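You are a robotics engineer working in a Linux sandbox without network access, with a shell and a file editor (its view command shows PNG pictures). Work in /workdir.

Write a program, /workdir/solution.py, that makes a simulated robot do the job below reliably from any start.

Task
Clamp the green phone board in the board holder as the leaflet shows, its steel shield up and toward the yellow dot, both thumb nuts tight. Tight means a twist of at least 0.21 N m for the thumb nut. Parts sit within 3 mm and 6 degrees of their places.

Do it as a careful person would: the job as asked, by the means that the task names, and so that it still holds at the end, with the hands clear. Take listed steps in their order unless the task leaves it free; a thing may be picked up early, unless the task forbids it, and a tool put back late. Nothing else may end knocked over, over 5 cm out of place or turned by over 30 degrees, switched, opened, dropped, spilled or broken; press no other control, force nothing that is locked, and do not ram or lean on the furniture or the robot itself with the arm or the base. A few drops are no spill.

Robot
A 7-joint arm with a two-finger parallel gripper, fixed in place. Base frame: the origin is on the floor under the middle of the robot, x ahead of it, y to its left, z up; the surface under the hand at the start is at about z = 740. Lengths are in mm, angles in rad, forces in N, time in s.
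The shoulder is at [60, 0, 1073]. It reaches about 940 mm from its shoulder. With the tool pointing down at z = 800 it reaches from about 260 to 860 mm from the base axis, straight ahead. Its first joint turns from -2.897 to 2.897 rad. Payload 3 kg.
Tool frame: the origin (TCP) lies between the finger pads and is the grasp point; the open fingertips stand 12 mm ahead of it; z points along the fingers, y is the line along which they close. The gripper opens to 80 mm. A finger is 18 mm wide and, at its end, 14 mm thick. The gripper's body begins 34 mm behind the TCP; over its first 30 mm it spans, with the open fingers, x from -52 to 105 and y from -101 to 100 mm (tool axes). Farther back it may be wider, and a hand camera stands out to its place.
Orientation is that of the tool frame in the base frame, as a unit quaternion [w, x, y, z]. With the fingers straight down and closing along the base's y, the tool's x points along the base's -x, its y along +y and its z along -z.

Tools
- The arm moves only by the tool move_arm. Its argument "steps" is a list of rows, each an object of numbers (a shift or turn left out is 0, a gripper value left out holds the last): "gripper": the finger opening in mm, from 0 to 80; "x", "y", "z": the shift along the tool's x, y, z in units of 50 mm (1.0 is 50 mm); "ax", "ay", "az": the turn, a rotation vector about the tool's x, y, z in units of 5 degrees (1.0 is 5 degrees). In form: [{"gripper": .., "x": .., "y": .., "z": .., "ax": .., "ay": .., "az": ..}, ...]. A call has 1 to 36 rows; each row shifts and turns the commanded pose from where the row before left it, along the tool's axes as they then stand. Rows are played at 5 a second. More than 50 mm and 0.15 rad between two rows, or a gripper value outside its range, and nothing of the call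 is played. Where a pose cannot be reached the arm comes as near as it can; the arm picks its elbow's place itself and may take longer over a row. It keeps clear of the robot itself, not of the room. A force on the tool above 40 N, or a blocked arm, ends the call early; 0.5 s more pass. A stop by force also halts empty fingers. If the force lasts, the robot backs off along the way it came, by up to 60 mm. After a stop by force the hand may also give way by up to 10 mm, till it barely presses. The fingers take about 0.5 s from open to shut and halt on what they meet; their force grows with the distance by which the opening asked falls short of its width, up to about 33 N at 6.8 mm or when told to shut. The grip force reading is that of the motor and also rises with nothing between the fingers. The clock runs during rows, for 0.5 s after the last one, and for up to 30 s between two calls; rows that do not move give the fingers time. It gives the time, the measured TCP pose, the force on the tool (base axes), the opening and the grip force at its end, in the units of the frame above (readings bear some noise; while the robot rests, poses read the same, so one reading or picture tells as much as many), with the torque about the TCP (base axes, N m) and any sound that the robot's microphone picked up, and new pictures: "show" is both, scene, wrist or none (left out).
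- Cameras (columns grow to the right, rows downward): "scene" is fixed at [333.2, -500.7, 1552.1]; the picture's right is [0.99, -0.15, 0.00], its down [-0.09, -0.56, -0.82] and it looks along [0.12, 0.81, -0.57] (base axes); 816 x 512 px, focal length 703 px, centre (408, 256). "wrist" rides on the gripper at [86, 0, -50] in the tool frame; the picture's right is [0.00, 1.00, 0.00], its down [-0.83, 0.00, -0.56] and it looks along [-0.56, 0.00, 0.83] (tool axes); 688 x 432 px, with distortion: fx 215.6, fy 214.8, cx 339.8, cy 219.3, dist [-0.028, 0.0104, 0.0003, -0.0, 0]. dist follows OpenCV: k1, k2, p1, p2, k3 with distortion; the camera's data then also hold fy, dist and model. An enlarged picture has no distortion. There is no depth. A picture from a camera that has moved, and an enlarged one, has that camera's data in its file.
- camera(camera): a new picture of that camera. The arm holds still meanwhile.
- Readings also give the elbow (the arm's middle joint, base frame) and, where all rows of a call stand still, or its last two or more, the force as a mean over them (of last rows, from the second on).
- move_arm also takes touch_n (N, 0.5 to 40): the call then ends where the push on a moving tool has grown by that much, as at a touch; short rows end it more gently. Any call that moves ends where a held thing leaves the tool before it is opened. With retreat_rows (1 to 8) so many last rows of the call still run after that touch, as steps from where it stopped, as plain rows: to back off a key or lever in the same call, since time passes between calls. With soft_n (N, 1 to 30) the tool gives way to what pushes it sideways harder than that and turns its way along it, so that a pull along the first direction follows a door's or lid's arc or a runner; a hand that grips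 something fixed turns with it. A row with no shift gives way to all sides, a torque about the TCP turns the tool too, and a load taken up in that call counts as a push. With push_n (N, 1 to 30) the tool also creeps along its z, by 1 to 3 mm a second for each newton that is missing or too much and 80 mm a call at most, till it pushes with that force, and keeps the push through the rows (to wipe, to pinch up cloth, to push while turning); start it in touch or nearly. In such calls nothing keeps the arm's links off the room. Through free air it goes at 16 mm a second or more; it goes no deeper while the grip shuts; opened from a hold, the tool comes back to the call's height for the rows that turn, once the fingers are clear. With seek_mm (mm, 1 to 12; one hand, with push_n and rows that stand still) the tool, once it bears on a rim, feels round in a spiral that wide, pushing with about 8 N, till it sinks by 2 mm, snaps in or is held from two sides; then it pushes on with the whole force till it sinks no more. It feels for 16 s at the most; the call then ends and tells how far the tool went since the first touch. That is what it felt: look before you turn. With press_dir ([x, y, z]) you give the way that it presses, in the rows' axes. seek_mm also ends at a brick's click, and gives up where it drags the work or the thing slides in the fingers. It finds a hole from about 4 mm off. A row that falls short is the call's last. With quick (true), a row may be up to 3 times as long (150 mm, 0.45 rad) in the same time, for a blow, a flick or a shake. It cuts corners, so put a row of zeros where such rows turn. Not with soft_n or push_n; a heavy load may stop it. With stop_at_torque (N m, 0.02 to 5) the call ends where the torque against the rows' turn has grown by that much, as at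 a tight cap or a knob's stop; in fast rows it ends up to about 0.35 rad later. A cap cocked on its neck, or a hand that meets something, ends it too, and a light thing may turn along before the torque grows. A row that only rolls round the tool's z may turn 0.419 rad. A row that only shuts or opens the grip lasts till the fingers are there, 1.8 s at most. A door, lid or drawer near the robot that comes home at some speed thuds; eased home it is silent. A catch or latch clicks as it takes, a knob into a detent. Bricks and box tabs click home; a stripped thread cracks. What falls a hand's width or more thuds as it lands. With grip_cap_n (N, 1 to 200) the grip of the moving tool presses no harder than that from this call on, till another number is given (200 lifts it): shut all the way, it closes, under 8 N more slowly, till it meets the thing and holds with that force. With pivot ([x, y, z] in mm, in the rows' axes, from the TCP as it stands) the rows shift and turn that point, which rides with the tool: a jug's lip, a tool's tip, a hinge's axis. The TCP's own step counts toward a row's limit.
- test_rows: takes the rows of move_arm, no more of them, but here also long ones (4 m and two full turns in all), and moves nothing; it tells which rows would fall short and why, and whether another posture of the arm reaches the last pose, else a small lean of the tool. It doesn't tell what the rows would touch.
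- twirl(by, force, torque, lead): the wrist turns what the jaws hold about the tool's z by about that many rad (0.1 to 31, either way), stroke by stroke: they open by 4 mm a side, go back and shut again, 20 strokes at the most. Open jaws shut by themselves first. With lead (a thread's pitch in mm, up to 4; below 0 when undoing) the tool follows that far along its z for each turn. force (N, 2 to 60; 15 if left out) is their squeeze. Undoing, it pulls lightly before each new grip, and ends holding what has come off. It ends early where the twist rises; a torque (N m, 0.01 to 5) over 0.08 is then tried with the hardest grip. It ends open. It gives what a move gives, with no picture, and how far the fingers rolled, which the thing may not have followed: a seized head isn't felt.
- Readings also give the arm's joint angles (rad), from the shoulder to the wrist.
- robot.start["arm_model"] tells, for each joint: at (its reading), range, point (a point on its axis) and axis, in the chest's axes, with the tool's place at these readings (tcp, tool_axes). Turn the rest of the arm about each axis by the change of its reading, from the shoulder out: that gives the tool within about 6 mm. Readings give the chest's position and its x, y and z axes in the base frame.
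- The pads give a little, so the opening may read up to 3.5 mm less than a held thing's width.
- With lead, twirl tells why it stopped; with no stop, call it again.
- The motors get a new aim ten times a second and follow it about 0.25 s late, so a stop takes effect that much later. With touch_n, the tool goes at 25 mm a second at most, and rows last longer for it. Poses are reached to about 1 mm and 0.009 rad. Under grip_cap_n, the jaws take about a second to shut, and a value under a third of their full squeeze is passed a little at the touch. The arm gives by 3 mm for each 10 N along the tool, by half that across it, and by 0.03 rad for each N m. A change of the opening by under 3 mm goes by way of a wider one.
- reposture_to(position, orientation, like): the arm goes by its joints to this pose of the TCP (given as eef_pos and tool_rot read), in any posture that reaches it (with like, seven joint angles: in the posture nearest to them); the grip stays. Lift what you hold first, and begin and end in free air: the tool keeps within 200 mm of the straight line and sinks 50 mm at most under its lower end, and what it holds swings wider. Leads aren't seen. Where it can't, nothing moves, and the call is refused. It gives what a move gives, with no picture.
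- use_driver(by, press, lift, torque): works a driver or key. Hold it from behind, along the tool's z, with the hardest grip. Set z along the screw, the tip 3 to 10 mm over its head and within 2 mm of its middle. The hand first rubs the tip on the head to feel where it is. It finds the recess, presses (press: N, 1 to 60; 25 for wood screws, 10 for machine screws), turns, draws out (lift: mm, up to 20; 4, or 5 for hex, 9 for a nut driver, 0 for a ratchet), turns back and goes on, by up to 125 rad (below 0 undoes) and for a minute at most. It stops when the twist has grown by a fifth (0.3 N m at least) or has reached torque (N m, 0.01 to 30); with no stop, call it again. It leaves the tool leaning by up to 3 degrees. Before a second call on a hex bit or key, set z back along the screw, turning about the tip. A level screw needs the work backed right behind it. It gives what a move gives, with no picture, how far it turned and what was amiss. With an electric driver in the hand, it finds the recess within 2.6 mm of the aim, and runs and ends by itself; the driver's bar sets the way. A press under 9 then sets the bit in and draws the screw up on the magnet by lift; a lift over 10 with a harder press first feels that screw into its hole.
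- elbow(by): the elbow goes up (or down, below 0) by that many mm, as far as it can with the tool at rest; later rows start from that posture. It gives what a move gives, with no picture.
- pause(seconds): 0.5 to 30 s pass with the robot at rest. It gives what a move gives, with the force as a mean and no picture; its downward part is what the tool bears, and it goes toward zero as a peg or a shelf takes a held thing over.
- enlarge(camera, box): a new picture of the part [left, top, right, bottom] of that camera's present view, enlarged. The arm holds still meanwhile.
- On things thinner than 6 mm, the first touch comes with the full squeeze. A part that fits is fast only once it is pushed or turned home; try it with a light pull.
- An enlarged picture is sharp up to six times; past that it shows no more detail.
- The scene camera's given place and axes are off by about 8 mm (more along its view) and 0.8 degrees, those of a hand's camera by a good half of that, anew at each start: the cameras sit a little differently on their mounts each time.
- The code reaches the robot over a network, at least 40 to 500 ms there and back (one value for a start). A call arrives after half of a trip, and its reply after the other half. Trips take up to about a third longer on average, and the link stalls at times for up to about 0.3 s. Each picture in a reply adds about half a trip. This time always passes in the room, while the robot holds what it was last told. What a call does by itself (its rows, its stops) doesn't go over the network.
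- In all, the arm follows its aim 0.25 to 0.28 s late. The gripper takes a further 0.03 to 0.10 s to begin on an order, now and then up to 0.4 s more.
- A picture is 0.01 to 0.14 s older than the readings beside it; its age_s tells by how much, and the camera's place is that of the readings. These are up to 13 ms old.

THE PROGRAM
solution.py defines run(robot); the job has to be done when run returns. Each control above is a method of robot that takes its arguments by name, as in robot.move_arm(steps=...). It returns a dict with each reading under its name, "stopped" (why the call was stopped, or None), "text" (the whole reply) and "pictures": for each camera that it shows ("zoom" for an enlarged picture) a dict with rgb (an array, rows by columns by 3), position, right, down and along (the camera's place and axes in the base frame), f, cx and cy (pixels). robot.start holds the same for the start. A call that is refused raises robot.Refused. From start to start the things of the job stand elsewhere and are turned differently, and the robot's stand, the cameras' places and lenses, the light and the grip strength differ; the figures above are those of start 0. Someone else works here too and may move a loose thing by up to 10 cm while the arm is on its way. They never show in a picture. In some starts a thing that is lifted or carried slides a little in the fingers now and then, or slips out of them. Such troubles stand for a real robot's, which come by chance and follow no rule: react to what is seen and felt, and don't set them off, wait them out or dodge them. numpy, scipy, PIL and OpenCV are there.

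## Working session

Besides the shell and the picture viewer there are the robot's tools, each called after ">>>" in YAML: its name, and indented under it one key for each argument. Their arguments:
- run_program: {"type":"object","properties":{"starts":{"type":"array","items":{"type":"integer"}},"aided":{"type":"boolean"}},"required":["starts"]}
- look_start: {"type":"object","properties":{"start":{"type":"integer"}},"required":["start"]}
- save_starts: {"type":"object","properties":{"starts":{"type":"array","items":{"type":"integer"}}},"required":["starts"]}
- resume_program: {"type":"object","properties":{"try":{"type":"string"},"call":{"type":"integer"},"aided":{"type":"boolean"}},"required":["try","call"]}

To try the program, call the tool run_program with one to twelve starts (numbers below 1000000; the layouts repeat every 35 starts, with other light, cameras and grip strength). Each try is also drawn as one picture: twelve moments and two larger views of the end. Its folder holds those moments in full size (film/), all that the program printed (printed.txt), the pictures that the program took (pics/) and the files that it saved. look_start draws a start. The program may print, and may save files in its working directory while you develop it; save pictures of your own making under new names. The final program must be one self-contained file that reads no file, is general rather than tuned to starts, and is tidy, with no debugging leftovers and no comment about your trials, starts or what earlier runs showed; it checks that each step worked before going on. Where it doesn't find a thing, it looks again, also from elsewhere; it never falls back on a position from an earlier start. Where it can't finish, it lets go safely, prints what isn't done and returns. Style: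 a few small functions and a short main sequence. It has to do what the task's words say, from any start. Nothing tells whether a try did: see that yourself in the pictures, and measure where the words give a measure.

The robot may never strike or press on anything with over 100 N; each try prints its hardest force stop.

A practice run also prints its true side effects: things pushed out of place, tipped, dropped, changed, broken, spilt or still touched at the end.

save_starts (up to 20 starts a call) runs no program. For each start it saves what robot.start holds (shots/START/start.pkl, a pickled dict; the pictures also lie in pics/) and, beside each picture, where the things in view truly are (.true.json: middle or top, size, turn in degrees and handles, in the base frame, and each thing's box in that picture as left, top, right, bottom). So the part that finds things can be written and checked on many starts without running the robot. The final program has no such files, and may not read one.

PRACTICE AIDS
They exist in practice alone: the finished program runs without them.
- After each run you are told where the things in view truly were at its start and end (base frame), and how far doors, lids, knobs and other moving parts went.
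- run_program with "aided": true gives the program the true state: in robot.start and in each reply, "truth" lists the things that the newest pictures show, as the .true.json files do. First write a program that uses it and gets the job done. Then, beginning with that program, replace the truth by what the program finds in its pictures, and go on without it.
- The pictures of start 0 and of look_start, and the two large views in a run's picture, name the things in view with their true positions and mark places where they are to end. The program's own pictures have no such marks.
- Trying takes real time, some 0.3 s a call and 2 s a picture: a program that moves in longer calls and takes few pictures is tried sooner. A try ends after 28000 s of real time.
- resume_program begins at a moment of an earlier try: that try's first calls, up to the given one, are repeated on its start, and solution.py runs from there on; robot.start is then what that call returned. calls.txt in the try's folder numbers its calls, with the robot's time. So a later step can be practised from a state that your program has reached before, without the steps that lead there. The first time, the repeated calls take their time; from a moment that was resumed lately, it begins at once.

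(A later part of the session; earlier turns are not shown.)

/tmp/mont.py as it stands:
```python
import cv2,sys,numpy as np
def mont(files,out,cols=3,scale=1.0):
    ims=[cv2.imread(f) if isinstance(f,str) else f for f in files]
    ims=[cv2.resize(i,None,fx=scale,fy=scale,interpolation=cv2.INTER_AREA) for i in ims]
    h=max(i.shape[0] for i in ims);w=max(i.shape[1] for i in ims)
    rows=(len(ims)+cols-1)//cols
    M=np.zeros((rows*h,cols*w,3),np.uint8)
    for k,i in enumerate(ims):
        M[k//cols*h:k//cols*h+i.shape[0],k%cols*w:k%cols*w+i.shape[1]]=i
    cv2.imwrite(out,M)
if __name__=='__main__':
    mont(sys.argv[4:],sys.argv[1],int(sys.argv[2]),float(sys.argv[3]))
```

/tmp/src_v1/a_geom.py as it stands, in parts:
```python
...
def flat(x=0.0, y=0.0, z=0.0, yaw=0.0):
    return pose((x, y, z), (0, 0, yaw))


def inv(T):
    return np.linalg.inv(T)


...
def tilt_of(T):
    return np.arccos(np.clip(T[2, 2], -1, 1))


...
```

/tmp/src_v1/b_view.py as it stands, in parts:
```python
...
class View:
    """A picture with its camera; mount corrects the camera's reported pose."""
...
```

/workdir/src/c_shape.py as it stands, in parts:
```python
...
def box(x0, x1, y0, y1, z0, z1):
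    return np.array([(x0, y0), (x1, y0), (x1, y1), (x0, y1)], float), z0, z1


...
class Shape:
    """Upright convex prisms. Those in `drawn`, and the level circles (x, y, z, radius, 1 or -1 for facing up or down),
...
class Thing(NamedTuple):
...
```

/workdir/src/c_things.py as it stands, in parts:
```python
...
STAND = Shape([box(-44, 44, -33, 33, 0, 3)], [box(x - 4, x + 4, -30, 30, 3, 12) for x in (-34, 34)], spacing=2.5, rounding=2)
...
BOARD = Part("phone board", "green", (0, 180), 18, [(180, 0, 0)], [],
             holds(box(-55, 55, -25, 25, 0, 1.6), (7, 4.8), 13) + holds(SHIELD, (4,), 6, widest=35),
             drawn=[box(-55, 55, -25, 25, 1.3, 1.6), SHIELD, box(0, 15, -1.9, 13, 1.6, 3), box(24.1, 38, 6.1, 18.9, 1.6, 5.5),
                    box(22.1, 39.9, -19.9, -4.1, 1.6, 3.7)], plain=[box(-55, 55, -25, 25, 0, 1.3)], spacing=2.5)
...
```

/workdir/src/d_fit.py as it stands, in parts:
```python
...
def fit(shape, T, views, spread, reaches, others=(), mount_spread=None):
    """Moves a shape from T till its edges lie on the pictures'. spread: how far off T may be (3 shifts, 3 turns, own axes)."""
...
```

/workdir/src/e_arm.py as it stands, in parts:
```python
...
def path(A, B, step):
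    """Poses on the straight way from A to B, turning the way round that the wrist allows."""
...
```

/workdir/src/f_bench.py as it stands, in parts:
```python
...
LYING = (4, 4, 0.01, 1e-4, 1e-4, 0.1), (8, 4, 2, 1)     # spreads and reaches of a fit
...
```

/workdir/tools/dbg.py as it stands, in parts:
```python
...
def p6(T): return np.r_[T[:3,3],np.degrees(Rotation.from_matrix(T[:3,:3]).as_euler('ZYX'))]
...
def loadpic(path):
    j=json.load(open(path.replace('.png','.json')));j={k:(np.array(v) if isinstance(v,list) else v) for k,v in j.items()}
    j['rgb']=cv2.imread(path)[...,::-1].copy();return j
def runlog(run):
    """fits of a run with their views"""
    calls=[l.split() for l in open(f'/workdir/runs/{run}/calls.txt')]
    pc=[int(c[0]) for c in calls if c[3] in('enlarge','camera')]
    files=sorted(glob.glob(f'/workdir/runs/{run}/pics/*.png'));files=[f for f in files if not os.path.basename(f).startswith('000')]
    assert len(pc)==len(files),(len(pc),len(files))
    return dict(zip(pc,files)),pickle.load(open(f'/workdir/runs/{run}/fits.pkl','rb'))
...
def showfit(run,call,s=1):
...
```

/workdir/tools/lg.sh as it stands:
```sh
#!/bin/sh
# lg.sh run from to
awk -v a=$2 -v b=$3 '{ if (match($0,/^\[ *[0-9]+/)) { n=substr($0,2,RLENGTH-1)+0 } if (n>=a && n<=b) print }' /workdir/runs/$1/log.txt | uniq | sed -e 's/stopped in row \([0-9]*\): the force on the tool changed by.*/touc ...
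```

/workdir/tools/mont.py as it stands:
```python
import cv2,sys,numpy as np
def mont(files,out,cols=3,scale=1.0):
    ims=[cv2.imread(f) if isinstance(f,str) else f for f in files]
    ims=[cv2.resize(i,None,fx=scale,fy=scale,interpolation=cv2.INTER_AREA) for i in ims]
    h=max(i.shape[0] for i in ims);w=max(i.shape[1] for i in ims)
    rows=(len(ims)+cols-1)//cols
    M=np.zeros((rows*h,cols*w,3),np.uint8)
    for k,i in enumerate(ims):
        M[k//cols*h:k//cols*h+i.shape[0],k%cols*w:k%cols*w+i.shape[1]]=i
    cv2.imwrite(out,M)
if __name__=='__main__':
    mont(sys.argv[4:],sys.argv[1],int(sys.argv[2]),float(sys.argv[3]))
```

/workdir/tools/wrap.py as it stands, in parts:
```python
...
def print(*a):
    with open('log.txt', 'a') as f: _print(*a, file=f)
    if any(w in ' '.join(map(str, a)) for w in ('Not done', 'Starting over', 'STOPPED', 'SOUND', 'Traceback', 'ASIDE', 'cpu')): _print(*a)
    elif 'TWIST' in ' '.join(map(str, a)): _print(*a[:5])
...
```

>>> run_program:
  starts: [2,3,6,7,18,14,15,17,19,16,9,1]

```text
start 2: the program ran to its end; ended at 796 s after 351 calls; force stops 0; side effects: none; picture: runs/014_start2/film.png
truly, at the start (base frame, mm): jaw block middle [593.0, 645.0, 749.0], turned 57.0 degrees; clamp bar middle [555.0, 342.0, 744.0], turned 70.0 degrees; jaw block middle [734.0, 332.0, 749.0], turned -47.0 degrees; clamp bar middle [587.0, 261.0, 744.0], turned -47.0 degrees; green phone board middle [474.0, 407.0, 755.0], turned -48.0 degrees; thumb nut middle [548.0, 484.0, 747.0], turned 28.0 degrees; thumb nut middle [693.0, 391.0, 747.0], turned 174.0 degrees
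truly, at the end (base frame, mm): jaw block middle [544.0, 573.0, 761.0], turned 136.0 degrees; clamp bar middle [545.0, 573.0, 770.0], turned 135.0 degrees; jaw block middle [644.0, 474.0, 761.0], turned -45.0 degrees; clamp bar middle [644.0, 474.0, 770.0], turned -45.0 degrees; green phone board middle [595.0, 523.0, 767.0], turned -45.0 degrees; thumb nut middle [645.0, 472.0, 780.0], turned 41.0 degrees; thumb nut middle [543.0, 574.0, 780.0], turned 136.0 degrees; board holder leaflet middle [829.0, 672.0, 873.0], turned -41.0 degrees
Starting over: the jaw block is not seen where it should be
[269  534.7] TWIST 0.408 ff 38.1
[345  785.0] TWIST 0.562 ff 44.4
[351  796.0] cpu 46

start 3: the program ran to its end; ended at 835 s after 420 calls; force stops 0; side effects: none; picture: runs/014_start3/film.png
truly, at the start (base frame, mm): jaw block middle [568.0, 522.0, 749.0], turned 3.0 degrees; clamp bar middle [597.0, 172.0, 744.0], turned 155.0 degrees; jaw block middle [787.0, 154.0, 749.0], turned -13.0 degrees; clamp bar middle [670.0, 255.0, 744.0], turned 100.0 degrees; green phone board middle [468.0, 297.0, 755.0], turned -38.0 degrees; thumb nut middle [695.0, 422.0, 747.0], turned -125.0 degrees; thumb nut middle [309.0, 422.0, 747.0], turned 105.0 degrees
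truly, at the end (base frame, mm): jaw block middle [544.0, 431.0, 761.0], turned 135.0 degrees; clamp bar middle [644.0, 332.0, 770.0], turned -45.0 degrees; jaw block middle [644.0, 332.0, 761.0], turned -45.0 degrees; clamp bar middle [545.0, 432.0, 770.0], turned 135.0 degrees; green phone board middle [593.0, 382.0, 767.0], turned -45.0 degrees; thumb nut middle [645.0, 331.0, 780.0], turned -86.0 degrees; thumb nut middle [543.0, 433.0, 780.0], turned 53.0 degrees; board holder leaflet middle [791.0, 552.0, 873.0], turned -39.0 degrees
[153  217.9]   STOPPED move_arm stopped in row 7: the held thing left the tool; the commanded pose is now the measured one
Starting over: the arm did not get to its pose (stopped in row 7: the held thing left the tool; the commanded pose is now the measured one)
[270  499.8] TWIST 0.252 ff 21.8
[364  749.0] TWIST 0.235 ff 21.6
[414  824.5] TWIST 0.258 ff 22.0
[420  834.7] cpu 45

start 6: the program ran to its end; ended at 792 s after 314 calls; force stops 0; side effects: none; picture: runs/014_start6/film.png
truly, at the start (base frame, mm): jaw block middle [624.0, 559.0, 749.0], turned 75.0 degrees; clamp bar middle [454.0, 437.0, 744.0], turned -33.0 degrees; jaw block middle [784.0, 310.0, 749.0], turned -145.0 degrees; clamp bar middle [668.0, 257.0, 744.0], turned -76.0 degrees; green phone board middle [557.0, 314.0, 755.0], turned -64.0 degrees; thumb nut middle [521.0, 560.0, 747.0], turned 163.0 degrees; thumb nut middle [790.0, 219.0, 747.0], turned 174.0 degrees
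truly, at the end (base frame, mm): jaw block middle [580.0, 467.0, 761.0], turned 135.0 degrees; clamp bar middle [679.0, 368.0, 770.0], turned -45.0 degrees; jaw block middle [679.0, 368.0, 761.0], turned -45.0 degrees; clamp bar middle [580.0, 466.0, 770.0], turned 135.0 degrees; green phone board middle [630.0, 417.0, 767.0], turned -45.0 degrees; thumb nut middle [578.0, 468.0, 780.0], turned 168.0 degrees; thumb nut middle [680.0, 366.0, 780.0], turned -148.0 degrees; board holder leaflet middle [830.0, 595.0, 873.0], turned -40.0 degrees
Starting over: the jaw block is not seen where it should be
[239  527.8] TWIST 0.332 ff 40.7
[308  780.6] TWIST 0.34 ff 40.9
[314  792.1] cpu 46

start 7: the program ran to its end; ended at 867 s after 340 calls; force stops 0; side effects: none; picture: runs/014_start7/film.png
truly, at the start (base frame, mm): jaw block middle [416.0, 692.0, 749.0], turned 99.0 degrees; clamp bar middle [309.0, 567.0, 744.0], turned -175.0 degrees; jaw block middle [518.0, 321.0, 749.0], turned 139.0 degrees; clamp bar middle [682.0, 448.0, 744.0], turned 162.0 degrees; green phone board middle [450.0, 444.0, 752.0], turned -33.0 degrees; thumb nut middle [267.0, 525.0, 747.0], turned -114.0 degrees; thumb nut middle [567.0, 561.0, 747.0], turned -125.0 degrees
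truly, at the end (base frame, mm): jaw block middle [538.0, 509.0, 761.0], turned -45.0 degrees; clamp bar middle [439.0, 608.0, 770.0], turned 134.0 degrees; jaw block middle [438.0, 608.0, 761.0], turned 133.0 degrees; clamp bar middle [538.0, 509.0, 770.0], turned -45.0 degrees; green phone board middle [488.0, 558.0, 767.0], turned -44.0 degrees; thumb nut middle [437.0, 609.0, 780.0], turned -155.0 degrees; thumb nut middle [539.0, 508.0, 780.0], turned 151.0 degrees; board holder leaflet middle [698.0, 756.0, 873.0], turned -36.0 degrees
Starting over: the phone board has to be taken anew
[ 96  165.3]  ASIDE [-90.92  -0.04  -0.34]
Starting over: the clamp bar has to be taken anew
[174  300.3]  ASIDE [179.55   0.06   0.23]
[262  590.2] TWIST 0.368 ff 35.7
[334  853.9] TWIST 0.355 ff 35.5
[340  866.7] cpu 54

start 18: the program ran to its end; ended at 982 s after 421 calls; force stops 1, the hardest at 40 N; side effects: none; picture: runs/014_start18/film.png
truly, at the start (base frame, mm): jaw block middle [458.0, 491.0, 749.0], turned 53.0 degrees; clamp bar middle [555.0, 575.0, 744.0], turned 133.0 degrees; jaw block middle [709.0, 386.0, 749.0], turned 158.0 degrees; clamp bar middle [554.0, 398.0, 744.0], turned -15.0 degrees; green phone board middle [418.0, 363.0, 752.0], turned -48.0 degrees; thumb nut middle [389.0, 608.0, 747.0], turned -180.0 degrees; thumb nut middle [289.0, 509.0, 747.0], turned 4.0 degrees
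truly, at the end (base frame, mm): jaw block middle [573.0, 473.0, 761.0], turned -45.0 degrees; clamp bar middle [474.0, 572.0, 770.0], turned 134.0 degrees; jaw block middle [474.0, 573.0, 761.0], turned 135.0 degrees; clamp bar middle [573.0, 474.0, 770.0], turned -45.0 degrees; green phone board middle [523.0, 523.0, 767.0], turned -45.0 degrees; thumb nut middle [574.0, 472.0, 780.0], turned 138.0 degrees; thumb nut middle [332.0, 525.0, 747.0], turned -138.0 degrees; board holder leaflet middle [774.0, 646.0, 873.0], turned -47.0 degrees
[ 44   80.0]   STOPPED move_arm stopped in row 1: the force on the tool passed its limit at 40 N (the readings are from after the stop); the commanded pose is now the measured one
Starting over: the phone board is not seen where it should be
Starting over: the phone board is not seen where it should be
Starting over: the phone board is not seen where it should be
[141  263.5]   STOPPED move_arm stopped in row 7: the held thing left the tool; the commanded pose is now the measured one
Starting over: the phone board did not come along
Starting over: the phone board has to be taken anew
[159  298.0]  ASIDE [-89.74   0.77   1.36]
[324  716.6] TWIST 0.312 ff 34.5
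[345  751.7]   STOPPED move_arm stopped in row 8: the held thing left the tool; the commanded pose is now the measured one
Starting over: the arm did not get to its pose (stopped in row 8: the held thing left the tool; the commanded pose is now the measured one)
Starting over: the thumb nut is not seen where it should be
Starting over: the thumb nut is not seen where it should be
Starting over: the thumb nut is not seen where it should be
Starting over: the thumb nut is not seen where it should be
Starting over: the thumb nut is not seen where it should be
Starting over: the thumb nut is not seen where it should be
Starting over: the thumb nut is not seen where it should be
Starting over: the thumb nut is not seen where it should be
Starting over: the thumb nut is not seen where it should be
Not done: a thumb nut is not in its place
[421  982.2] cpu 175

start 14: the program ran to its end; ended at 801 s after 364 calls; force stops 0; side effects: none; picture: runs/014_start14/film.png
truly, at the start (base frame, mm): jaw block middle [504.0, 529.0, 749.0], turned 16.0 degrees; clamp bar middle [646.0, 253.0, 744.0], turned -30.0 degrees; jaw block middle [747.0, 302.0, 749.0], turned 50.0 degrees; clamp bar middle [593.0, 182.0, 744.0], turned -25.0 degrees; green phone board middle [530.0, 328.0, 755.0], turned -40.0 degrees; thumb nut middle [405.0, 373.0, 747.0], turned -139.0 degrees; thumb nut middle [575.0, 375.0, 747.0], turned 3.0 degrees
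truly, at the end (base frame, mm): jaw block middle [679.0, 368.0, 761.0], turned -45.0 degrees; clamp bar middle [679.0, 368.0, 770.0], turned -45.0 degrees; jaw block middle [580.0, 467.0, 761.0], turned 135.0 degrees; clamp bar middle [580.0, 466.0, 770.0], turned 135.0 degrees; green phone board middle [629.0, 417.0, 767.0], turned -45.0 degrees; thumb nut middle [579.0, 468.0, 780.0], turned -148.0 degrees; thumb nut middle [680.0, 366.0, 780.0], turned 22.0 degrees; board holder leaflet middle [848.0, 586.0, 873.0], turned -39.0 degrees
[248  510.4] TWIST 0.332 ff 31.5
[358  789.6] TWIST 0.29 ff 32.4
[364  800.9] cpu 41

start 15: the program ran to its end; ended at 911 s after 420 calls; force stops 0; side effects: none; picture: runs/014_start15/film.png
truly, at the start (base frame, mm): jaw block middle [-3.0, 693.0, 749.0], turned -128.0 degrees; clamp bar middle [2.0, 500.0, 744.0], turned -44.0 degrees; jaw block middle [420.0, 472.0, 749.0], turned 162.0 degrees; clamp bar middle [346.0, 603.0, 744.0], turned 92.0 degrees; green phone board middle [144.0, 530.0, 752.0], turned -19.0 degrees; thumb nut middle [39.0, 438.0, 747.0], turned 57.0 degrees; thumb nut middle [216.0, 753.0, 747.0], turned -2.0 degrees
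truly, at the end (base frame, mm): jaw block middle [130.0, 641.0, 761.0], turned -180.0 degrees; clamp bar middle [270.0, 640.0, 770.0], turned 0.0 degrees; jaw block middle [270.0, 641.0, 761.0], turned -1.0 degrees; clamp bar middle [130.0, 640.0, 770.0], turned 180.0 degrees; green phone board middle [200.0, 641.0, 767.0], turned 0.0 degrees; thumb nut middle [128.0, 640.0, 780.0], turned 89.0 degrees; thumb nut middle [272.0, 640.0, 780.0], turned 3.0 degrees; board holder leaflet middle [204.0, 914.0, 873.0], turned -6.0 degrees
[ 41   63.4]   STOPPED move_arm stopped in row 7: the held thing left the tool; the commanded pose is now the measured one
Starting over: the arm did not get to its pose (stopped in row 7: the held thing left the tool; the commanded pose is now the measured one)
Starting over: the clamp bar has to be taken anew
[190  288.3]  ASIDE [-0.01  0.04 -0.05]
[242  370.1]   STOPPED move_arm stopped in row 7: the held thing left the tool; the commanded pose is now the measured one
Starting over: the arm did not get to its pose (stopped in row 7: the held thing left the tool; the commanded pose is now the measured one)
[311  616.7] TWIST 0.32 ff 35.7
Starting over: the fingers met something beside the thumb nut
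[414  900.3] TWIST 0.342 ff 35.7
[420  910.7] cpu 58

start 17: the program ran to its end; ended at 724 s after 303 calls; force stops 0; side effects: none; picture: runs/014_start17/film.png
truly, at the start (base frame, mm): jaw block middle [352.0, 589.0, 749.0], turned 144.0 degrees; clamp bar middle [597.0, 466.0, 744.0], turned -129.0 degrees; jaw block middle [629.0, 344.0, 749.0], turned 167.0 degrees; clamp bar middle [444.0, 511.0, 744.0], turned -134.0 degrees; green phone board middle [385.0, 420.0, 754.0], turned -44.0 degrees; thumb nut middle [232.0, 582.0, 747.0], turned 142.0 degrees; thumb nut middle [649.0, 589.0, 747.0], turned 68.0 degrees
truly, at the end (base frame, mm): jaw block middle [538.0, 509.0, 761.0], turned -45.0 degrees; clamp bar middle [438.0, 608.0, 770.0], turned 135.0 degrees; jaw block middle [439.0, 608.0, 761.0], turned 136.0 degrees; clamp bar middle [538.0, 509.0, 770.0], turned -45.0 degrees; green phone board middle [489.0, 559.0, 767.0], turned -45.0 degrees; thumb nut middle [437.0, 610.0, 780.0], turned 114.0 degrees; thumb nut middle [539.0, 508.0, 780.0], turned -37.0 degrees; board holder leaflet middle [668.0, 772.0, 873.0], turned -43.0 degrees
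[229  471.2] TWIST 0.378 ff 41.2
[297  713.2] TWIST 0.438 ff 41.2
[303  724.1] cpu 45

start 19: the program ran to its end; ended at 425 s after 260 calls; force stops 0; side effects: none; picture: runs/014_start19/film.png
truly, at the start (base frame, mm): jaw block middle [324.0, 587.0, 749.0], turned 13.0 degrees; clamp bar middle [296.0, 486.0, 744.0], turned -133.0 degrees; jaw block middle [661.0, 470.0, 749.0], turned -160.0 degrees; clamp bar middle [717.0, 361.0, 744.0], turned -86.0 degrees; green phone board middle [379.0, 441.0, 754.0], turned -76.0 degrees; thumb nut middle [419.0, 713.0, 747.0], turned -24.0 degrees; thumb nut middle [563.0, 231.0, 747.0], turned 119.0 degrees
truly, at the end (base frame, mm): jaw block middle [573.0, 474.0, 761.0], turned -46.0 degrees; clamp bar middle [296.0, 486.0, 744.0], turned -133.0 degrees; jaw block middle [475.0, 573.0, 761.0], turned 135.0 degrees; clamp bar middle [717.0, 361.0, 744.0], turned -86.0 degrees; green phone board middle [379.0, 441.0, 754.0], turned -76.0 degrees; thumb nut middle [419.0, 713.0, 747.0], turned -24.0 degrees; board holder leaflet middle [683.0, 730.0, 873.0], turned -40.0 degrees
Starting over: the fingers met something beside the phone board
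Starting over: the fingers met something beside the phone board
Starting over: the fingers met something beside the phone board
Starting over: the fingers met something beside the phone board
Starting over: the fingers met something beside the phone board
Starting over: the fingers met something beside the phone board
Starting over: the fingers met something beside the phone board
Starting over: the fingers met something beside the phone board
Starting over: the fingers met something beside the phone board
Starting over: the fingers met something beside the phone board
Not done: a phone board is not in its place
[260  425.0] cpu 116

start 16: the program ran to its end; ended at 890 s after 392 calls; force stops 0; side effects: none; picture: runs/014_start16/film.png
truly, at the start (base frame, mm): jaw block middle [431.0, 679.0, 749.0], turned 178.0 degrees; clamp bar middle [639.0, 628.0, 744.0], turned 157.0 degrees; jaw block middle [687.0, 436.0, 749.0], turned -5.0 degrees; clamp bar middle [756.0, 353.0, 744.0], turned 14.0 degrees; green phone board middle [437.0, 426.0, 755.0], turned -20.0 degrees; thumb nut middle [514.0, 525.0, 747.0], turned 14.0 degrees; thumb nut middle [657.0, 366.0, 747.0], turned 147.0 degrees
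truly, at the end (base frame, mm): jaw block middle [509.0, 608.0, 761.0], turned 135.0 degrees; clamp bar middle [509.0, 608.0, 770.0], turned 135.0 degrees; jaw block middle [608.0, 509.0, 761.0], turned -45.0 degrees; clamp bar middle [608.0, 509.0, 770.0], turned -45.0 degrees; green phone board middle [558.0, 559.0, 767.0], turned -45.0 degrees; thumb nut middle [610.0, 508.0, 780.0], turned 58.0 degrees; thumb nut middle [508.0, 610.0, 780.0], turned 167.0 degrees; board holder leaflet middle [788.0, 715.0, 873.0], turned -51.0 degrees
Starting over: the clamp bar has to be taken anew
[126  200.7]  ASIDE [179.81  -0.14  -0.02]
Starting over: the clamp bar has to be taken anew
[185  300.7]  ASIDE [ 1.1  -1.04  0.7 ]
[316  629.7] TWIST 0.322 ff 30.7
[386  878.0] TWIST 0.338 ff 31.2
[392  890.0] cpu 49

start 9: the program ran to its end; ended at 854 s after 383 calls; force stops 0; side effects: none; picture: runs/014_start9/film.png
truly, at the start (base frame, mm): jaw block middle [378.0, 704.0, 749.0], turned 88.0 degrees; clamp bar middle [521.0, 725.0, 744.0], turned -76.0 degrees; jaw block middle [599.0, 313.0, 749.0], turned -49.0 degrees; clamp bar middle [503.0, 340.0, 744.0], turned 135.0 degrees; green phone board middle [427.0, 483.0, 755.0], turned -39.0 degrees; thumb nut middle [533.0, 480.0, 747.0], turned -19.0 degrees; thumb nut middle [291.0, 548.0, 747.0], turned -156.0 degrees
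truly, at the end (base frame, mm): jaw block middle [474.0, 644.0, 761.0], turned 136.0 degrees; clamp bar middle [573.0, 544.0, 770.0], turned -45.0 degrees; jaw block middle [573.0, 545.0, 761.0], turned -46.0 degrees; clamp bar middle [474.0, 643.0, 770.0], turned 135.0 degrees; green phone board middle [524.0, 595.0, 767.0], turned -45.0 degrees; thumb nut middle [574.0, 543.0, 780.0], turned 32.0 degrees; thumb nut middle [472.0, 645.0, 780.0], turned 169.0 degrees; board holder leaflet middle [771.0, 728.0, 873.0], turned -35.0 degrees
Starting over: the jaw block is not seen where it should be
[ 53   74.8]   STOPPED move_arm stopped in row 7: the held thing left the tool; the commanded pose is now the measured one
Starting over: the jaw block did not come along
Starting over: the jaw block has to be taken anew
[100  140.4]  ASIDE [ 0.92 23.8   0.02]
Starting over: the clamp bar has to be taken anew
[204  297.5]  ASIDE [-1.39  1.12 -0.24]
[301  593.4] TWIST 0.35 ff 43.1
[377  842.9] TWIST 0.338 ff 42.7
[383  853.8] cpu 61

start 1: the program ran to its end; ended at 828 s after 411 calls; force stops 0; side effects: none; picture: runs/014_start1/film.png
truly, at the start (base frame, mm): jaw block middle [379.0, 591.0, 749.0], turned -69.0 degrees; clamp bar middle [436.0, 657.0, 744.0], turned 14.0 degrees; jaw block middle [697.0, 348.0, 749.0], turned -118.0 degrees; clamp bar middle [544.0, 339.0, 744.0], turned 140.0 degrees; green phone board middle [362.0, 473.0, 750.0], turned -49.0 degrees; thumb nut middle [622.0, 442.0, 747.0], turned 43.0 degrees; thumb nut middle [434.0, 511.0, 747.0], turned -19.0 degrees
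truly, at the end (base frame, mm): jaw block middle [573.0, 474.0, 761.0], turned -46.0 degrees; clamp bar middle [474.0, 573.0, 770.0], turned 135.0 degrees; jaw block middle [474.0, 573.0, 761.0], turned 135.0 degrees; clamp bar middle [572.0, 474.0, 770.0], turned -45.0 degrees; green phone board middle [524.0, 524.0, 767.0], turned -45.0 degrees; thumb nut middle [472.0, 574.0, 780.0], turned -160.0 degrees; thumb nut middle [574.0, 472.0, 780.0], turned 5.0 degrees; board holder leaflet middle [697.0, 727.0, 873.0], turned -32.0 degrees
Starting over: the clamp bar has to be taken anew
[130  183.0]  ASIDE [179.82   0.05   0.06]
[303  548.1] TWIST 0.295 ff 25.3
[405  815.5] TWIST 0.292 ff 25.2
[411  827.5] cpu 47
```

```bash
cd /workdir && tools/lg.sh 014_start19 70 115 200 | cut -c1-260; echo ------; tools/lg.sh 014_start18 38 46 200;  tools/lg.sh 014_start18 72 165 230 | grep -v settle
```

```text
[ 70 108.2] hold [ 1.21 -0.19 14.05 179.84 -0.28 -179.68] change [-0.09 1.21 0.26 0.06 -0.13 0.11] q=0.75/0.98 w 57.8
[ 72 112.3] hold [ 1.18 -0.18 14.05 179.88 -0.19 -179.6 ] change [ 0 0.01 -0 -0.04 0.09 0.08] q=0.80/0.97 w 57.8
[ 74 115.2] settle off [-0.14 0.15 -0.22] [-0.07 0.01 0.16]
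[ 75 118.0] feel 5 off [ 0.26 -0.25 3.78] F [-1.2, 0.3, -0.2] [0.0, 0.01, 0.02] touch 10
[ 76 118.9] feel 8 off [ 0.54 -0.1 1.78] F [-2.0, -0.2, 1.3] [-0.09, 0.04, 0.02] None
[ 79 121.5] inspect [ -69.89 0.15 0.08 -179.63 -0.05 -0.07] moved [ 0.16 0.08 -0.2 -0.04 0.05 -0.07] q=0.82/0.77
[ 79 121.5] SEATED jaw block [ -69.89 0.15 0.08 -179.63 -0.05 -0.07] q=0.82/0.77
[ 88 129.1] survey phone board [('board', -44, -161, -2, -31, -8, 5), ('p bar', -135, -187, -12, -88), ('p bar', 252, 22, -12, -41), ('b nut', -208, 60, -12, 64), ('b nut', 235, -178, -12, 61)] stand 
[ 88 129.1] grasp phone board 2.1 (([ 0.12, 0.08, 7.41, -0 , 0 , 180 ]), 62)
[ 90 138.9] inspect [ -44.25 -160.31 -1.01 -30.95 -9.01 5.41] moved [-0.03 0.22 0.79 0.17 -0.66 -0.03] q=0.88/0.83
[ 90 138.9] grasp phone board 0.7 (([ 0.01, 0.01, 6.68, 0 , 0 , 180 ]), 62)
[ 92 141.9] settle off [-0.16 -0.45 0.13] [-0.02 0.14 0.18]
[ 93 144.0] feel 4 off [1.64 1.15 4.93] F [0.1, -0.5, -0.1] [0.0, 0.0, -0.01] touch 6
Starting over: the fingers met something beside the phone board
[102 150.4] survey phone board [('board', -44, -160, -2, -31, -8, 5), ('p bar', 252, 23, -12, -41), ('p bar', -135, -187, -12, -88), ('b nut', 234, -178, -12, 62), ('b nut', -208, 60, -12, 39)] stand 
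[102 150.4] grasp phone board 2.6 (([ 0.14, 0.09, 7.61, 0 , 0 , 180 ]), 62)
[104 160.1] inspect [ -44.24 -160.28 -1.19 -30.96 -9.01 5.48] moved [ 0.05 0.28 0.93 0.22 -0.9 0.17] q=0.88/0.83
[104 160.1] grasp phone board 1.2 (([ 0.05, 0.03, 6.91, -0 , 0 , 180 ]), 62)
[109 166.9] settle off [-0.54 0.75 0.36] [-0.12 0.26 0.01]
[110 169.0] feel 4 off [ 0.66 -0.35 4.26] F [0.9, -0.2, -0.1] [0.0, 0.0, 0.01] touch 6
Starting over: the fingers met something beside the phone board
------
[ 39 72.1] hold [ -0.12 -0.59 14.37 89.82 0.22 179.79] change [0.01 0.01 0.01 0.01 0 0.02] q=0.79/0.97 w 49.6
[ 42 77.1] settle off [-0.42 0.01 0.27] [-0.05 -0.01 -0.21]
[ 43 80.0] feel 5 off [-0.12 0.51 1.27] F [2.0, 1.3, 1.7] [-0.04, 0.0, -0.04] None
[ 44 80.0] STOPPED move_arm stopped in row 1: the force on the tool passed its limit at 40 N (the readings are from after the stop); the commanded pose is now the measured one
[ 46 83.1] inspect [ -70.47 0.11 -0.42 -179.83 0.26 -0.24] moved [ 0.04 0.15 -0.19 -0.08 0.22 -0.27] q=0.76/0.71
[ 46 83.1] SEATED jaw block [ -70.47 0.11 -0.42 -179.83 0.26 -0.24] q=0.76/0.71
[ 74 129.5] inspect [69.74 0.06 -0.02 -0.24 0.1 -0.11] moved [-0.12 0.15 -0.22 0.01 0.4 -0.07] q=0.82/0.77
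[ 74 129.5] SEATED jaw block [69.74 0.06 -0.02 -0.24 0.1 -0.11] q=0.82/0.77
[ 83 138.1] survey phone board [('board', 54, -192, -6, 177, 1, -180), ('p bar', 110, -67, -12, 30), ('p bar', -15, 59, -12, 178), ('b nut', -156, -176, -12, 64), ('b nut', -156, -35, -12, 60)] stand [ 5.4 -147.91 -12 -179.48]
[ 83 138.1] grasp phone board 248.8 (([-14.01, -0 , -7.41, 180 , -17.19, 0 ]), 62)
Starting over: the phone board is not seen where it should be
[ 94 165.9] survey phone board [('board', 54, -192, -6, -3, 1, 180), ('p bar', 110, -67, -12, 30), ('p bar', -14, 59, -12, 178), ('b nut', -156, -175, -12, 64), ('b nut', -156, -35, -12, 60)] stand [ 5.4 -147.91 -12 -179.48]
[ 94 165.9] grasp phone board 248.5 (([ 6.99, 0 , -7.96, 0 , -17.19, -0 ]), 62)
Starting over: the phone board is not seen where it should be
[112 203.5] survey phone board [('board', 36, -190, -7, -3, 0, -179), ('p bar', 110, -67, -12, 30), ('p bar', -14, 59, -12, 178), ('b nut', -155, -173, -14, 62, -9, 3), ('b nut', -156, -35, -12, 62)] stand [ 5.4 -147.91 -12 -179.4
[112 203.5] grasp phone board 259.6 (([ 20.98, -0.06, -10.2 , -0 , -17.19, 0 ]), 62)
Starting over: the phone board is not seen where it should be
[130 237.4] survey phone board [('board', 40, -187, -3, -3, 0, 22), ('p bar', 110, -67, -12, 30), ('p bar', -14, 59, -12, 178), ('b nut', -155, -174, -14, 65, -10, 2), ('b nut', -156, -35, -12, 60)] stand [ 5.4 -147.91 -12 -179.48
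[130 237.4] grasp phone board 67.2 (([-24.05, -13.8 , 12.4 , -90 , 0 , 180 ]), 44)
[132 249.4] inspect [ 38.71 -186.48 -2.1 -2.79 0.01 23.3 ] moved [-0.9 0.59 0.71 0.18 0.28 0.8 ] q=0.76/0.71
[132 249.4] grasp phone board 67.2 (([-24.05, -13.8 , 12.4 , -90 , 0 , 180 ]), 44)
[138 260.6] feel 4 off [-0.27 0.37 2.24] F [-0.3, 0.1, 1.0] [-0.02, 0.01, -0.01] touch 6
[141 263.5] STOPPED move_arm stopped in row 7: the held thing left the tool; the commanded pose is now the measured one
[141 265.9] feel 14 off [-0.5 -0.9 -4.4] F [0.8, -0.3, 0.1] [0.0, 0.02, -0.03] stopped in row 7: the held thing left the tool; the commanded pose is now the measured one
Starting over: the phone board did not come along
[141 265.9] LET GO q=0.76/0.71 [ 38.71 -186.48 -2.1 -2.79 0.01 23.3 ] 0.0 30.8 [ 14.51 -203.64 26.57 -92.8 23.22 -179.93]
[150 273.3] survey phone board [('board', 42, -196, -6, -1, 0, 17), ('p bar', 110, -67, -12, 30), ('p bar', -14, 59, -12, 178), ('b nut', -155, -174, -14, 63, -10, 3), ('b nut', -156, -35, -12, 60)] stand [ 5.4 -147.91 -12 -179.48
[150 273.3] grasp phone board 19.9 (([-24.05, -6.54, 14.7 , -90 , 8.59, 180 ]), 44)
[152 285.6] inspect [ 41.27 -195.23 -4.26 -0.57 0.06 18.14] moved [-0.83 0.77 1.09 0.1 0.34 0.88] q=0.76/0.71
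[152 285.6] grasp phone board 67.2 (([-24.05, -13.8 , 12.4 , -90 , 0 , 180 ]), 44)
[155 292.7] feel 4 off [-0.67 -0.82 1.41] F [-0.9, 0.8, 1.3] [0.01, -0.01, 0.0] touch 6
[158 298.0] feel 14 off [-0.8 0.2 -1.6] F [-0.1, -0.1, 0.0] [0.02, 0.02, 0.01] None
[159 298.0] hold [ -24 -13.95 13.49 -90.26 -1.35 -179.23] change [0.38 2.44 0.22 0.32 0.59 1.44] q=0.65/0.60 w 30.9
Starting over: the phone board has to be taken anew
[159 298.0] ASIDE [-89.74 0.77 1.36]
[160 301.6] LET GO q=0.65/0.60 [ 40.57 -193.61 19.78 -0.16 0.6 19.6 ] 30.9 39.2 [ -18.63 -162.88 33.37 -89.88 -1.24 -179.4 ]
[161 303.8] feel 2.5 off [ 0.2 0.6 14.16] F [1.0, 0.1, 1.2] [0.06, 0.01, 0.0] touch 7
```

```bash
cd /workdir && tools/lg.sh 014_start18 330 372 200 | grep -v settle; python - <<'E'
exec(open('/workdir/tools/dbg.py').read())
f,log=runlog('014_start18');print([c for c in f if 80<c<112],[c for c in f if 345<c<365])
f19,_=runlog('014_start19');print([c for c in f19 if 70<c<100])
E
```

```text
[332 728.2] survey thumb nut [('b nut', -156, -175, -12, 34)] stand [ 5.4 -147.91 -12 -179.48]
[332 728.2] grasp thumb nut 0.2 (([ 0., -0., 17., -60., 0., 180.]), 39)
[334 736.4] inspect [-155.7 -175.35 -12 34.66 -0 -0 ] moved [-0.04 0.11 0 0.55 -0 -0 ] q=0.78/0.93
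[334 736.4] grasp thumb nut 0.2 (([ 0., -0., 17., -60., 0., 180.]), 39)
[340 746.5] feel 4 off [-0.59 -0.62 0.13] F [0.4, 0.9, -0.3] [0.03, 0.02, -0.01] None
[343 751.7] feel 14 off [-0.1 0.3 0.2] F [0.4, -0.5, -1.0] [0.0, 0.0, -0.01] None
[344 751.7] hold [ -0.14 0.73 16.74 -55.76 0.64 179.64] change [ 0.67 -0 0.4 -3.75 -0.76 -0.37] q=0.74/0.96 w 25.4
[345 751.7] STOPPED move_arm stopped in row 8: the held thing left the tool; the commanded pose is now the measured one
Starting over: the arm did not get to its pose (stopped in row 8: the held thing left the tool; the commanded pose is now the measured one)
[345 754.7] LET GO q=0.74/0.96 [-155.85 -174.51 13.6 30.83 -0.79 -0.36] 0.0 29.8 [-89.08 -41.74 68.44 -2.96 0.71 179.06]
[350 762.8] survey thumb nut [('b nut', -137, -135, 0, 44, 13, 5)] stand [ 5.4 -147.91 -12 -179.48]
[350 762.8] grasp thumb nut 0.2 (([ -0., -0., 17., -90., 0., 180.]), 39)
Starting over: the thumb nut is not seen where it should be
[358 781.3] survey thumb nut [('b nut', 37, -8, 0, 67, -2, -19)] stand [ 5.4 -147.91 -12 -179.48]
[358 781.3] grasp thumb nut inf None
Starting over: the thumb nut is not seen where it should be
[366 809.4] survey thumb nut [('b nut', 32, -5, 0, 55, -6, 17)] stand [ 5.4 -147.91 -12 -179.48]
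[366 809.4] grasp thumb nut inf None
Starting over: the thumb nut is not seen where it should be
[81, 82, 83, 85, 89, 90, 91, 92, 93, 94, 96, 100, 101, 102, 103, 104, 107, 108, 109, 110, 111] [349, 350, 352, 356, 357, 358, 360, 364]
[72, 79, 83, 84, 85, 86, 87, 88, 90, 97, 98, 99]
```

```bash
cd /workdir && python - <<'E'
exec(open('/workdir/tools/dbg.py').read())
f,log=runlog('014_start18')
ims=[showfit('014_start18',c) for c in (82,349,350,352)]+[showfit('014_start19',c) for c in (84,90)]
ims=[cv2.resize(i,(620,390)) for i in ims]
cv2.imwrite('view/a.png',np.vstack([np.hstack(ims[k:k+2]) for k in (0,2,4)]))
print([c for c in f if 74<c<84])
base=[e for e in log if e['name']=='base'][-1]['r'][0]
for c in (350,):
  for e in sorted([e for e in log if e['call']==c],key=lambda e:-e['r'][3])[:8]: print(c,p6(inv(base)@e['T']).round(),p6(inv(base)@e['r'][0]).round(),np.round(e['r'][1:4],2),e['spread'][2].round(1))
E
grep -m1 "survey phone" runs/014_start19/log.txt | sed 's/.*stand/stand/'
```

```text
[78, 79, 80, 81, 82, 83]
350 [-137. -133.    2.   55.    0.  180.] [-137. -134.    1.   44.   -1. -179.] [ 0.71  0.5  40.92] 5.0
350 [-137. -133.    2.   45.    0.  180.] [-137. -134.    1.   43.   -1. -179.] [ 0.7   0.51 39.66] 5.0
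350 [-137. -133.    2.   65.    0.  180.] [-137. -134.    2.   71.   -0.  180.] [ 0.7   0.5  38.86] 0.0
350 [-137. -133.    2.   45.    0.  180.] [-137. -134.    2.   43.   -0.  180.] [ 0.7   0.5  38.69] 0.0
350 [-137. -133.    2.   65.    0.  180.] [-137. -134.    2.   71.   -1. -180.] [ 0.7   0.51 38.65] 5.0
350 [-133. -133.   14.   45.    0.  180.] [-137. -134.    3.   42.   -1. -179.] [ 0.69  0.51 37.04] 5.0
350 [-133. -133.   14.   65.    0.  180.] [-137. -134.    3.   71.   -2. -180.] [ 0.68  0.51 35.99] 5.0
350 [-133. -133.   14.   55.    0.  180.] [-136. -134.    4.   46.   -1. -179.] [ 0.66  0.51 34.03] 5.0
stand [ -12.58 -148.88  -12.   -179.88]
```

View /workdir/view/a.png

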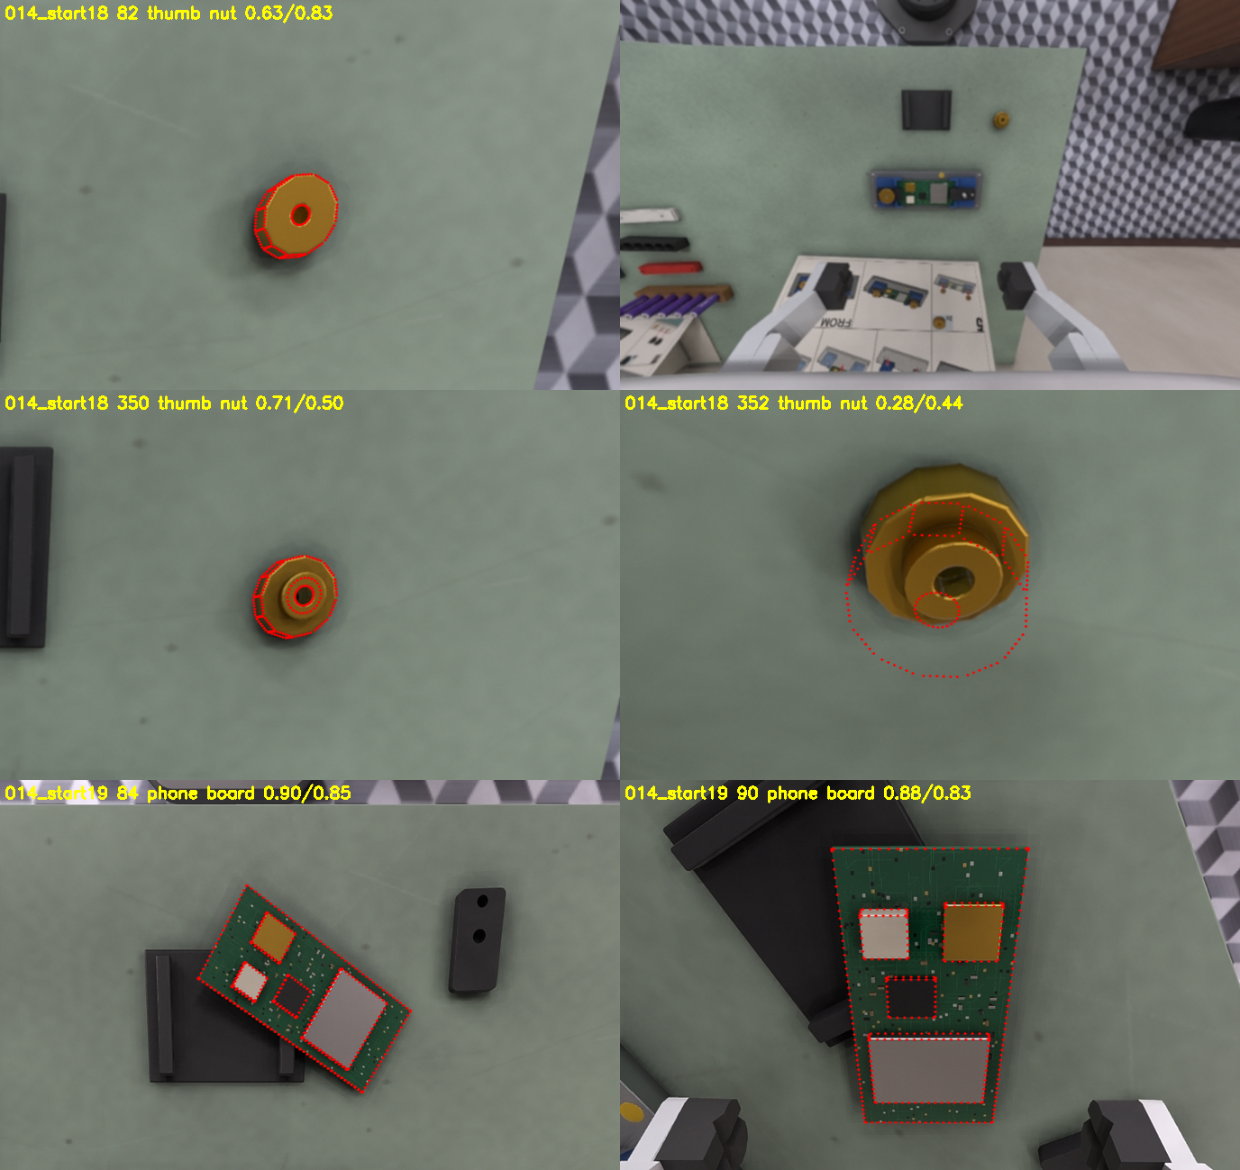

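```bash
cd /workdir && grep -hE "TWIST|twirl" runs/014_start3/log.txt | cut -c1-900; echo; grep -hE "TWIST|twirl" runs/014_start2/log.txt | cut -c1-400; echo; for r in runs/014_*; do grep -m1 "survey" $r/log.txt | sed 's/.*stand/stand/'; done
```

```text
[209  295.3]  twirl 13.998 6 None
[214  352.3]  twirl 13.998 6 None
[220  410.4]  twirl 10.437 6 the twist at the wrist rose to the torque asked for
[270  499.8] TWIST 0.252 ff 21.8  |25.6 -0.13 |25.5 0.23 0.04 |25.4 0.36 0.25 0.21 0.19 |25.9 0.33 0.1 0.11 0.15 |26.7 0.28 0.27 0.18 0.14 |27.0 0.15 |27.4 0.08 |27.5 0.03 |27.4 0.0 |26.8 0.01 |26.2 -0.15 |25.6 -0.11 |25.8 0.33 0.22 0.1 0.27 |26.3 0.24 0.14 0.2 0.13 |26.7 0.17 |27.4 0.18 0.04 |27.5 0.06 |27.4 0.03 |26.8 0.04 |26.4 -0.06 |25.6 -0.13 |25.7 0.23 0.26 0.22 0.2
[302  542.9]  twirl 13.998 6 None
[310  603.3]  twirl 13.998 6 None
[316  661.0]  twirl 9.983 6 the twist at the wrist rose to the torque asked for
[364  749.0] TWIST 0.235 ff 21.6  |25.6 0.28 0.13 0.19 0.23 |26.1 0.17 |26.7 0.23 0.17 0.14 0.1 |27.4 0.18 0.1 |27.3 0.13 |27.2 0.06 |27.1 0.05 |26.5 -0.06 |25.8 -0.1 |25.6 0.35 0.11 0.15 0.16 |25.9 0.28 0.14 0.14 0.2 |26.8 0.13 |27.0 0.15 |27.3 0.16 |27.4 0.11 |27.1 0.05 |26.7 -0.03 |26.1 -0.01 |25.9 0.07 |25.9 0.31 0.17 0.29 0.17 |26.4 0.29 0.15 0.18 0.15 |27.0 0.22 0.11
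[369  755.6]  twirl 4.817 4 the twist at the wrist rose to the torque asked for
[414  824.5] TWIST 0.258 ff 22.0  |25.6 -0.1 |25.6 0.27 0.21 0.21 0.17 |26.2 0.19 0.16 |27.0 0.22 0.09 |27.4 0.17 |27.5 0.12 |27.4 0.03 |27.0 0.03 |26.7 -0.06 |25.6 -0.14 |25.5 0.3 0.1 0.23 0.4 |26.0 0.32 0.13 0.13 0.1 |26.7 0.21 0.17 0.1 |27.4 0.15 |27.3 0.08 |27.2 0.07 |27.1 -0.06 |26.3 -0.07 |26.1 -0.11 |25.6 0.22 0.06 |25.9 0.23 0.18 0.11 |26.6 0.25 0.18 0.1

[227  333.2]  twirl 13.998 6 None
[235  396.2]  twirl 13.998 6 None
[241  456.8]  twirl 10.524 6 the twist at the wrist rose to the torque asked for
[269  534.7] TWIST 0.408 ff 38.1  |26.7 0.11 |25.7 0.01 |25.2 0.18 0.09 |25.2 0.31 0.16 0.16 0.16 |25.2 0.38 0.24 0.16 0.26 |25.3 0.31 0.31 0.26 0.2 |25.3 0.52 0.48 0.24 0.39
[304  583.1]  twirl 13.998 6 None
[310  644.0]  twirl 13.998 6 None
[316  705.8]  twirl 10.245 6 the twist at the wrist rose to the torque asked for
[345  785.0] TWIST 0.562 ff 44.4  |25.1 -0.1 |25.0 0.35 0.12 0.21 0.08 |25.0 0.46 0.16 0.09 0.05 |25.0 0.36 0.42 0.17 0.21 |25.0 0.57 0.1 0.47 0.07 |25.1 0.66 0.48 0.63 0.48

stand [   0.94 -150.83  -12.   -179.98]
stand [   1.07 -150.77  -12.    179.93]
stand [   0.93 -151.01  -12.      0.03]
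stand [  -1.   -149.11  -12.   -179.98]
stand [  -0.74 -148.97  -12.   -179.98]
stand [   5.4  -147.91  -12.   -179.48]
stand [ -12.58 -148.88  -12.   -179.88]
stand [   5.6  -147.65  -12.    179.65]
stand [   0.95 -150.84  -12.   -179.99]
stand [  -1.19 -150.94  -12.    179.93]
stand [   5.64 -150.96  -12.   -179.96]
stand [   0.91 -150.94  -12.    179.94]
```

```bash
cd /workdir && cat > tools/stand.py <<'E'
exec(open('/workdir/tools/dbg.py').read())
from multiprocessing import Pool
rails=[box(x - 4, x + 4, -30, 30, 3, 12) for x in (-34, 34)]
S2=Shape([box(-44, 44, -33, 33, 0, 3)]+rails, spacing=2.5, rounding=2)
def one(run):
    files,log=runlog(run)
    base=[e for e in log if e['name']=='base'][-1]['r'][0]
    es=[e for e in log if e['name']=='stand'];c=es[-1]['call'];es=[e for e in es if e['call']==c]
    b=max([e for e in log if e['name']=='phone board' and e['call']<c and abs(tilt_of(e['r'][0]))<1],key=lambda e:e['r'][1])['r'][0]
    v=View(loadpic(files[c]),es[0]['r'][-1],80);out=f"{run} guess {p6(inv(base)@es[4]['T'])[[0,1,3]].round()}"
    for S in (STAND,S2):
        F=sorted([fit(S,es[4]['T']@flat(x,y),[v],*LYING,[Thing(BOARD,b)]) for x in (-16,-8,0,8,16) for y in (-10,0,10)],key=lambda f:-f.evidence)
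        out+=f" | {p6(inv(base)@F[0].T)[[0,1]].round(1)} {F[0].outline:.2f} {F[0].evidence:.0f}"
    return out
if __name__=='__main__':
    with Pool(2) as P:print(*P.map(one,[os.path.basename(r) for r in sorted(glob.glob('/workdir/runs/01[24]_*'))]),sep='\n')
E
OMP_NUM_THREADS=1 OPENBLAS_NUM_THREADS=1 python tools/stand.py
```

```text
012_start11 guess [   1. -149.  180.] | [   0.8 -151. ] 0.66 23 | [   0.7 -151. ] 0.57 26
012_start12 guess [  -2. -149.  180.] | [  -0.9 -149.3] 0.91 25 | [  -0.  -144.6] 0.70 32
012_start13 guess [   0. -147. -180.] | [  -0.7 -150.8] 0.67 22 | [  -0.7 -150.8] 0.53 18
012_start18 guess [   1. -149.  180.] | [   5.7 -148.9] 0.70 23 | [  -0.9 -148.9] 0.50 13
012_start2 guess [   1. -149.  180.] | [  -5.9 -147.6] 0.78 20 | [  -0.8 -147.6] 0.62 22
012_start3 guess [  -2. -149.  180.] | [   0.5 -150.9] 0.69 25 | [   0.4 -150.9] 0.58 28
012_start4 guess [   1. -149.  180.] | [  -0.8 -148.6] 0.60 16 | [  -0.7 -148.6] 0.54 21
012_start5 guess [  -0. -147.  180.] | [  -1.  -150.5] 0.65 21 | [  -0.2 -150.5] 0.63 44
012_start6 guess [  -0. -147.  180.] | [  -1.1 -150.9] 0.82 30 | [  -1.  -150.9] 0.62 33
012_start7 guess [  -2. -149.  180.] | [  -1.3 -151. ] 0.66 22 | [  -0.6 -151. ] 0.54 21
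012_start8 guess [   1. -149.  180.] | [  -0.9 -148.8] 0.67 22 | [  -0.8 -148.8] 0.64 42
012_start9 guess [   1. -149.  180.] | [  -1.  -150.7] 0.64 17 | [  -0.9 -150.7] 0.57 15
014_start1 guess [  -2. -149.  180.] | [   0.9 -150.8] 0.63 19 | [   0.9 -150.8] 0.55 22
014_start14 guess [  -1. -149. -180.] | [   1.1 -150.8] 0.88 24 | [   1.  -150.8] 0.63 22
014_start15 guess [  -0. -150.   -0.] | [  -5.8 -151. ] 0.68 23 | [   0.8 -151. ] 0.56 26
014_start16 guess [  -1. -149. -180.] | [  -1.  -149.1] 0.87 30 | [  -1.  -147.5] 0.65 38
014_start17 guess [   1. -149.  180.] | [  -0.7 -149. ] 0.80 29 | [   0. -149.] 0.70 53
014_start18 guess [  -0. -147.  180.] | [   5.4 -147.9] 0.65 20 | [  -1.1 -147.9] 0.50 12
014_start19 guess [  -1. -149. -180.] | [ -12.6 -148.9] 0.81 27 | [   0.7 -148.9] 0.60 31
014_start2 guess [   1. -149.  180.] | [   5.6 -147.6] 0.77 20 | [  -0.8 -147.6] 0.61 22
014_start3 guess [  -2. -149.  180.] | [   1.  -150.8] 0.68 24 | [   0.9 -150.9] 0.57 26
014_start6 guess [  -1. -147.  180.] | [  -1.2 -150.9] 0.82 29 | [  -1.2 -150.9] 0.61 31
014_start7 guess [  -0. -147.  180.] | [   5.6 -151. ] 0.67 22 | [   0.6 -151. ] 0.53 21
014_start9 guess [   1. -149.  180.] | [  -0.9 -150.9] 0.64 17 | [  -0.1 -150.9] 0.59 17
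```

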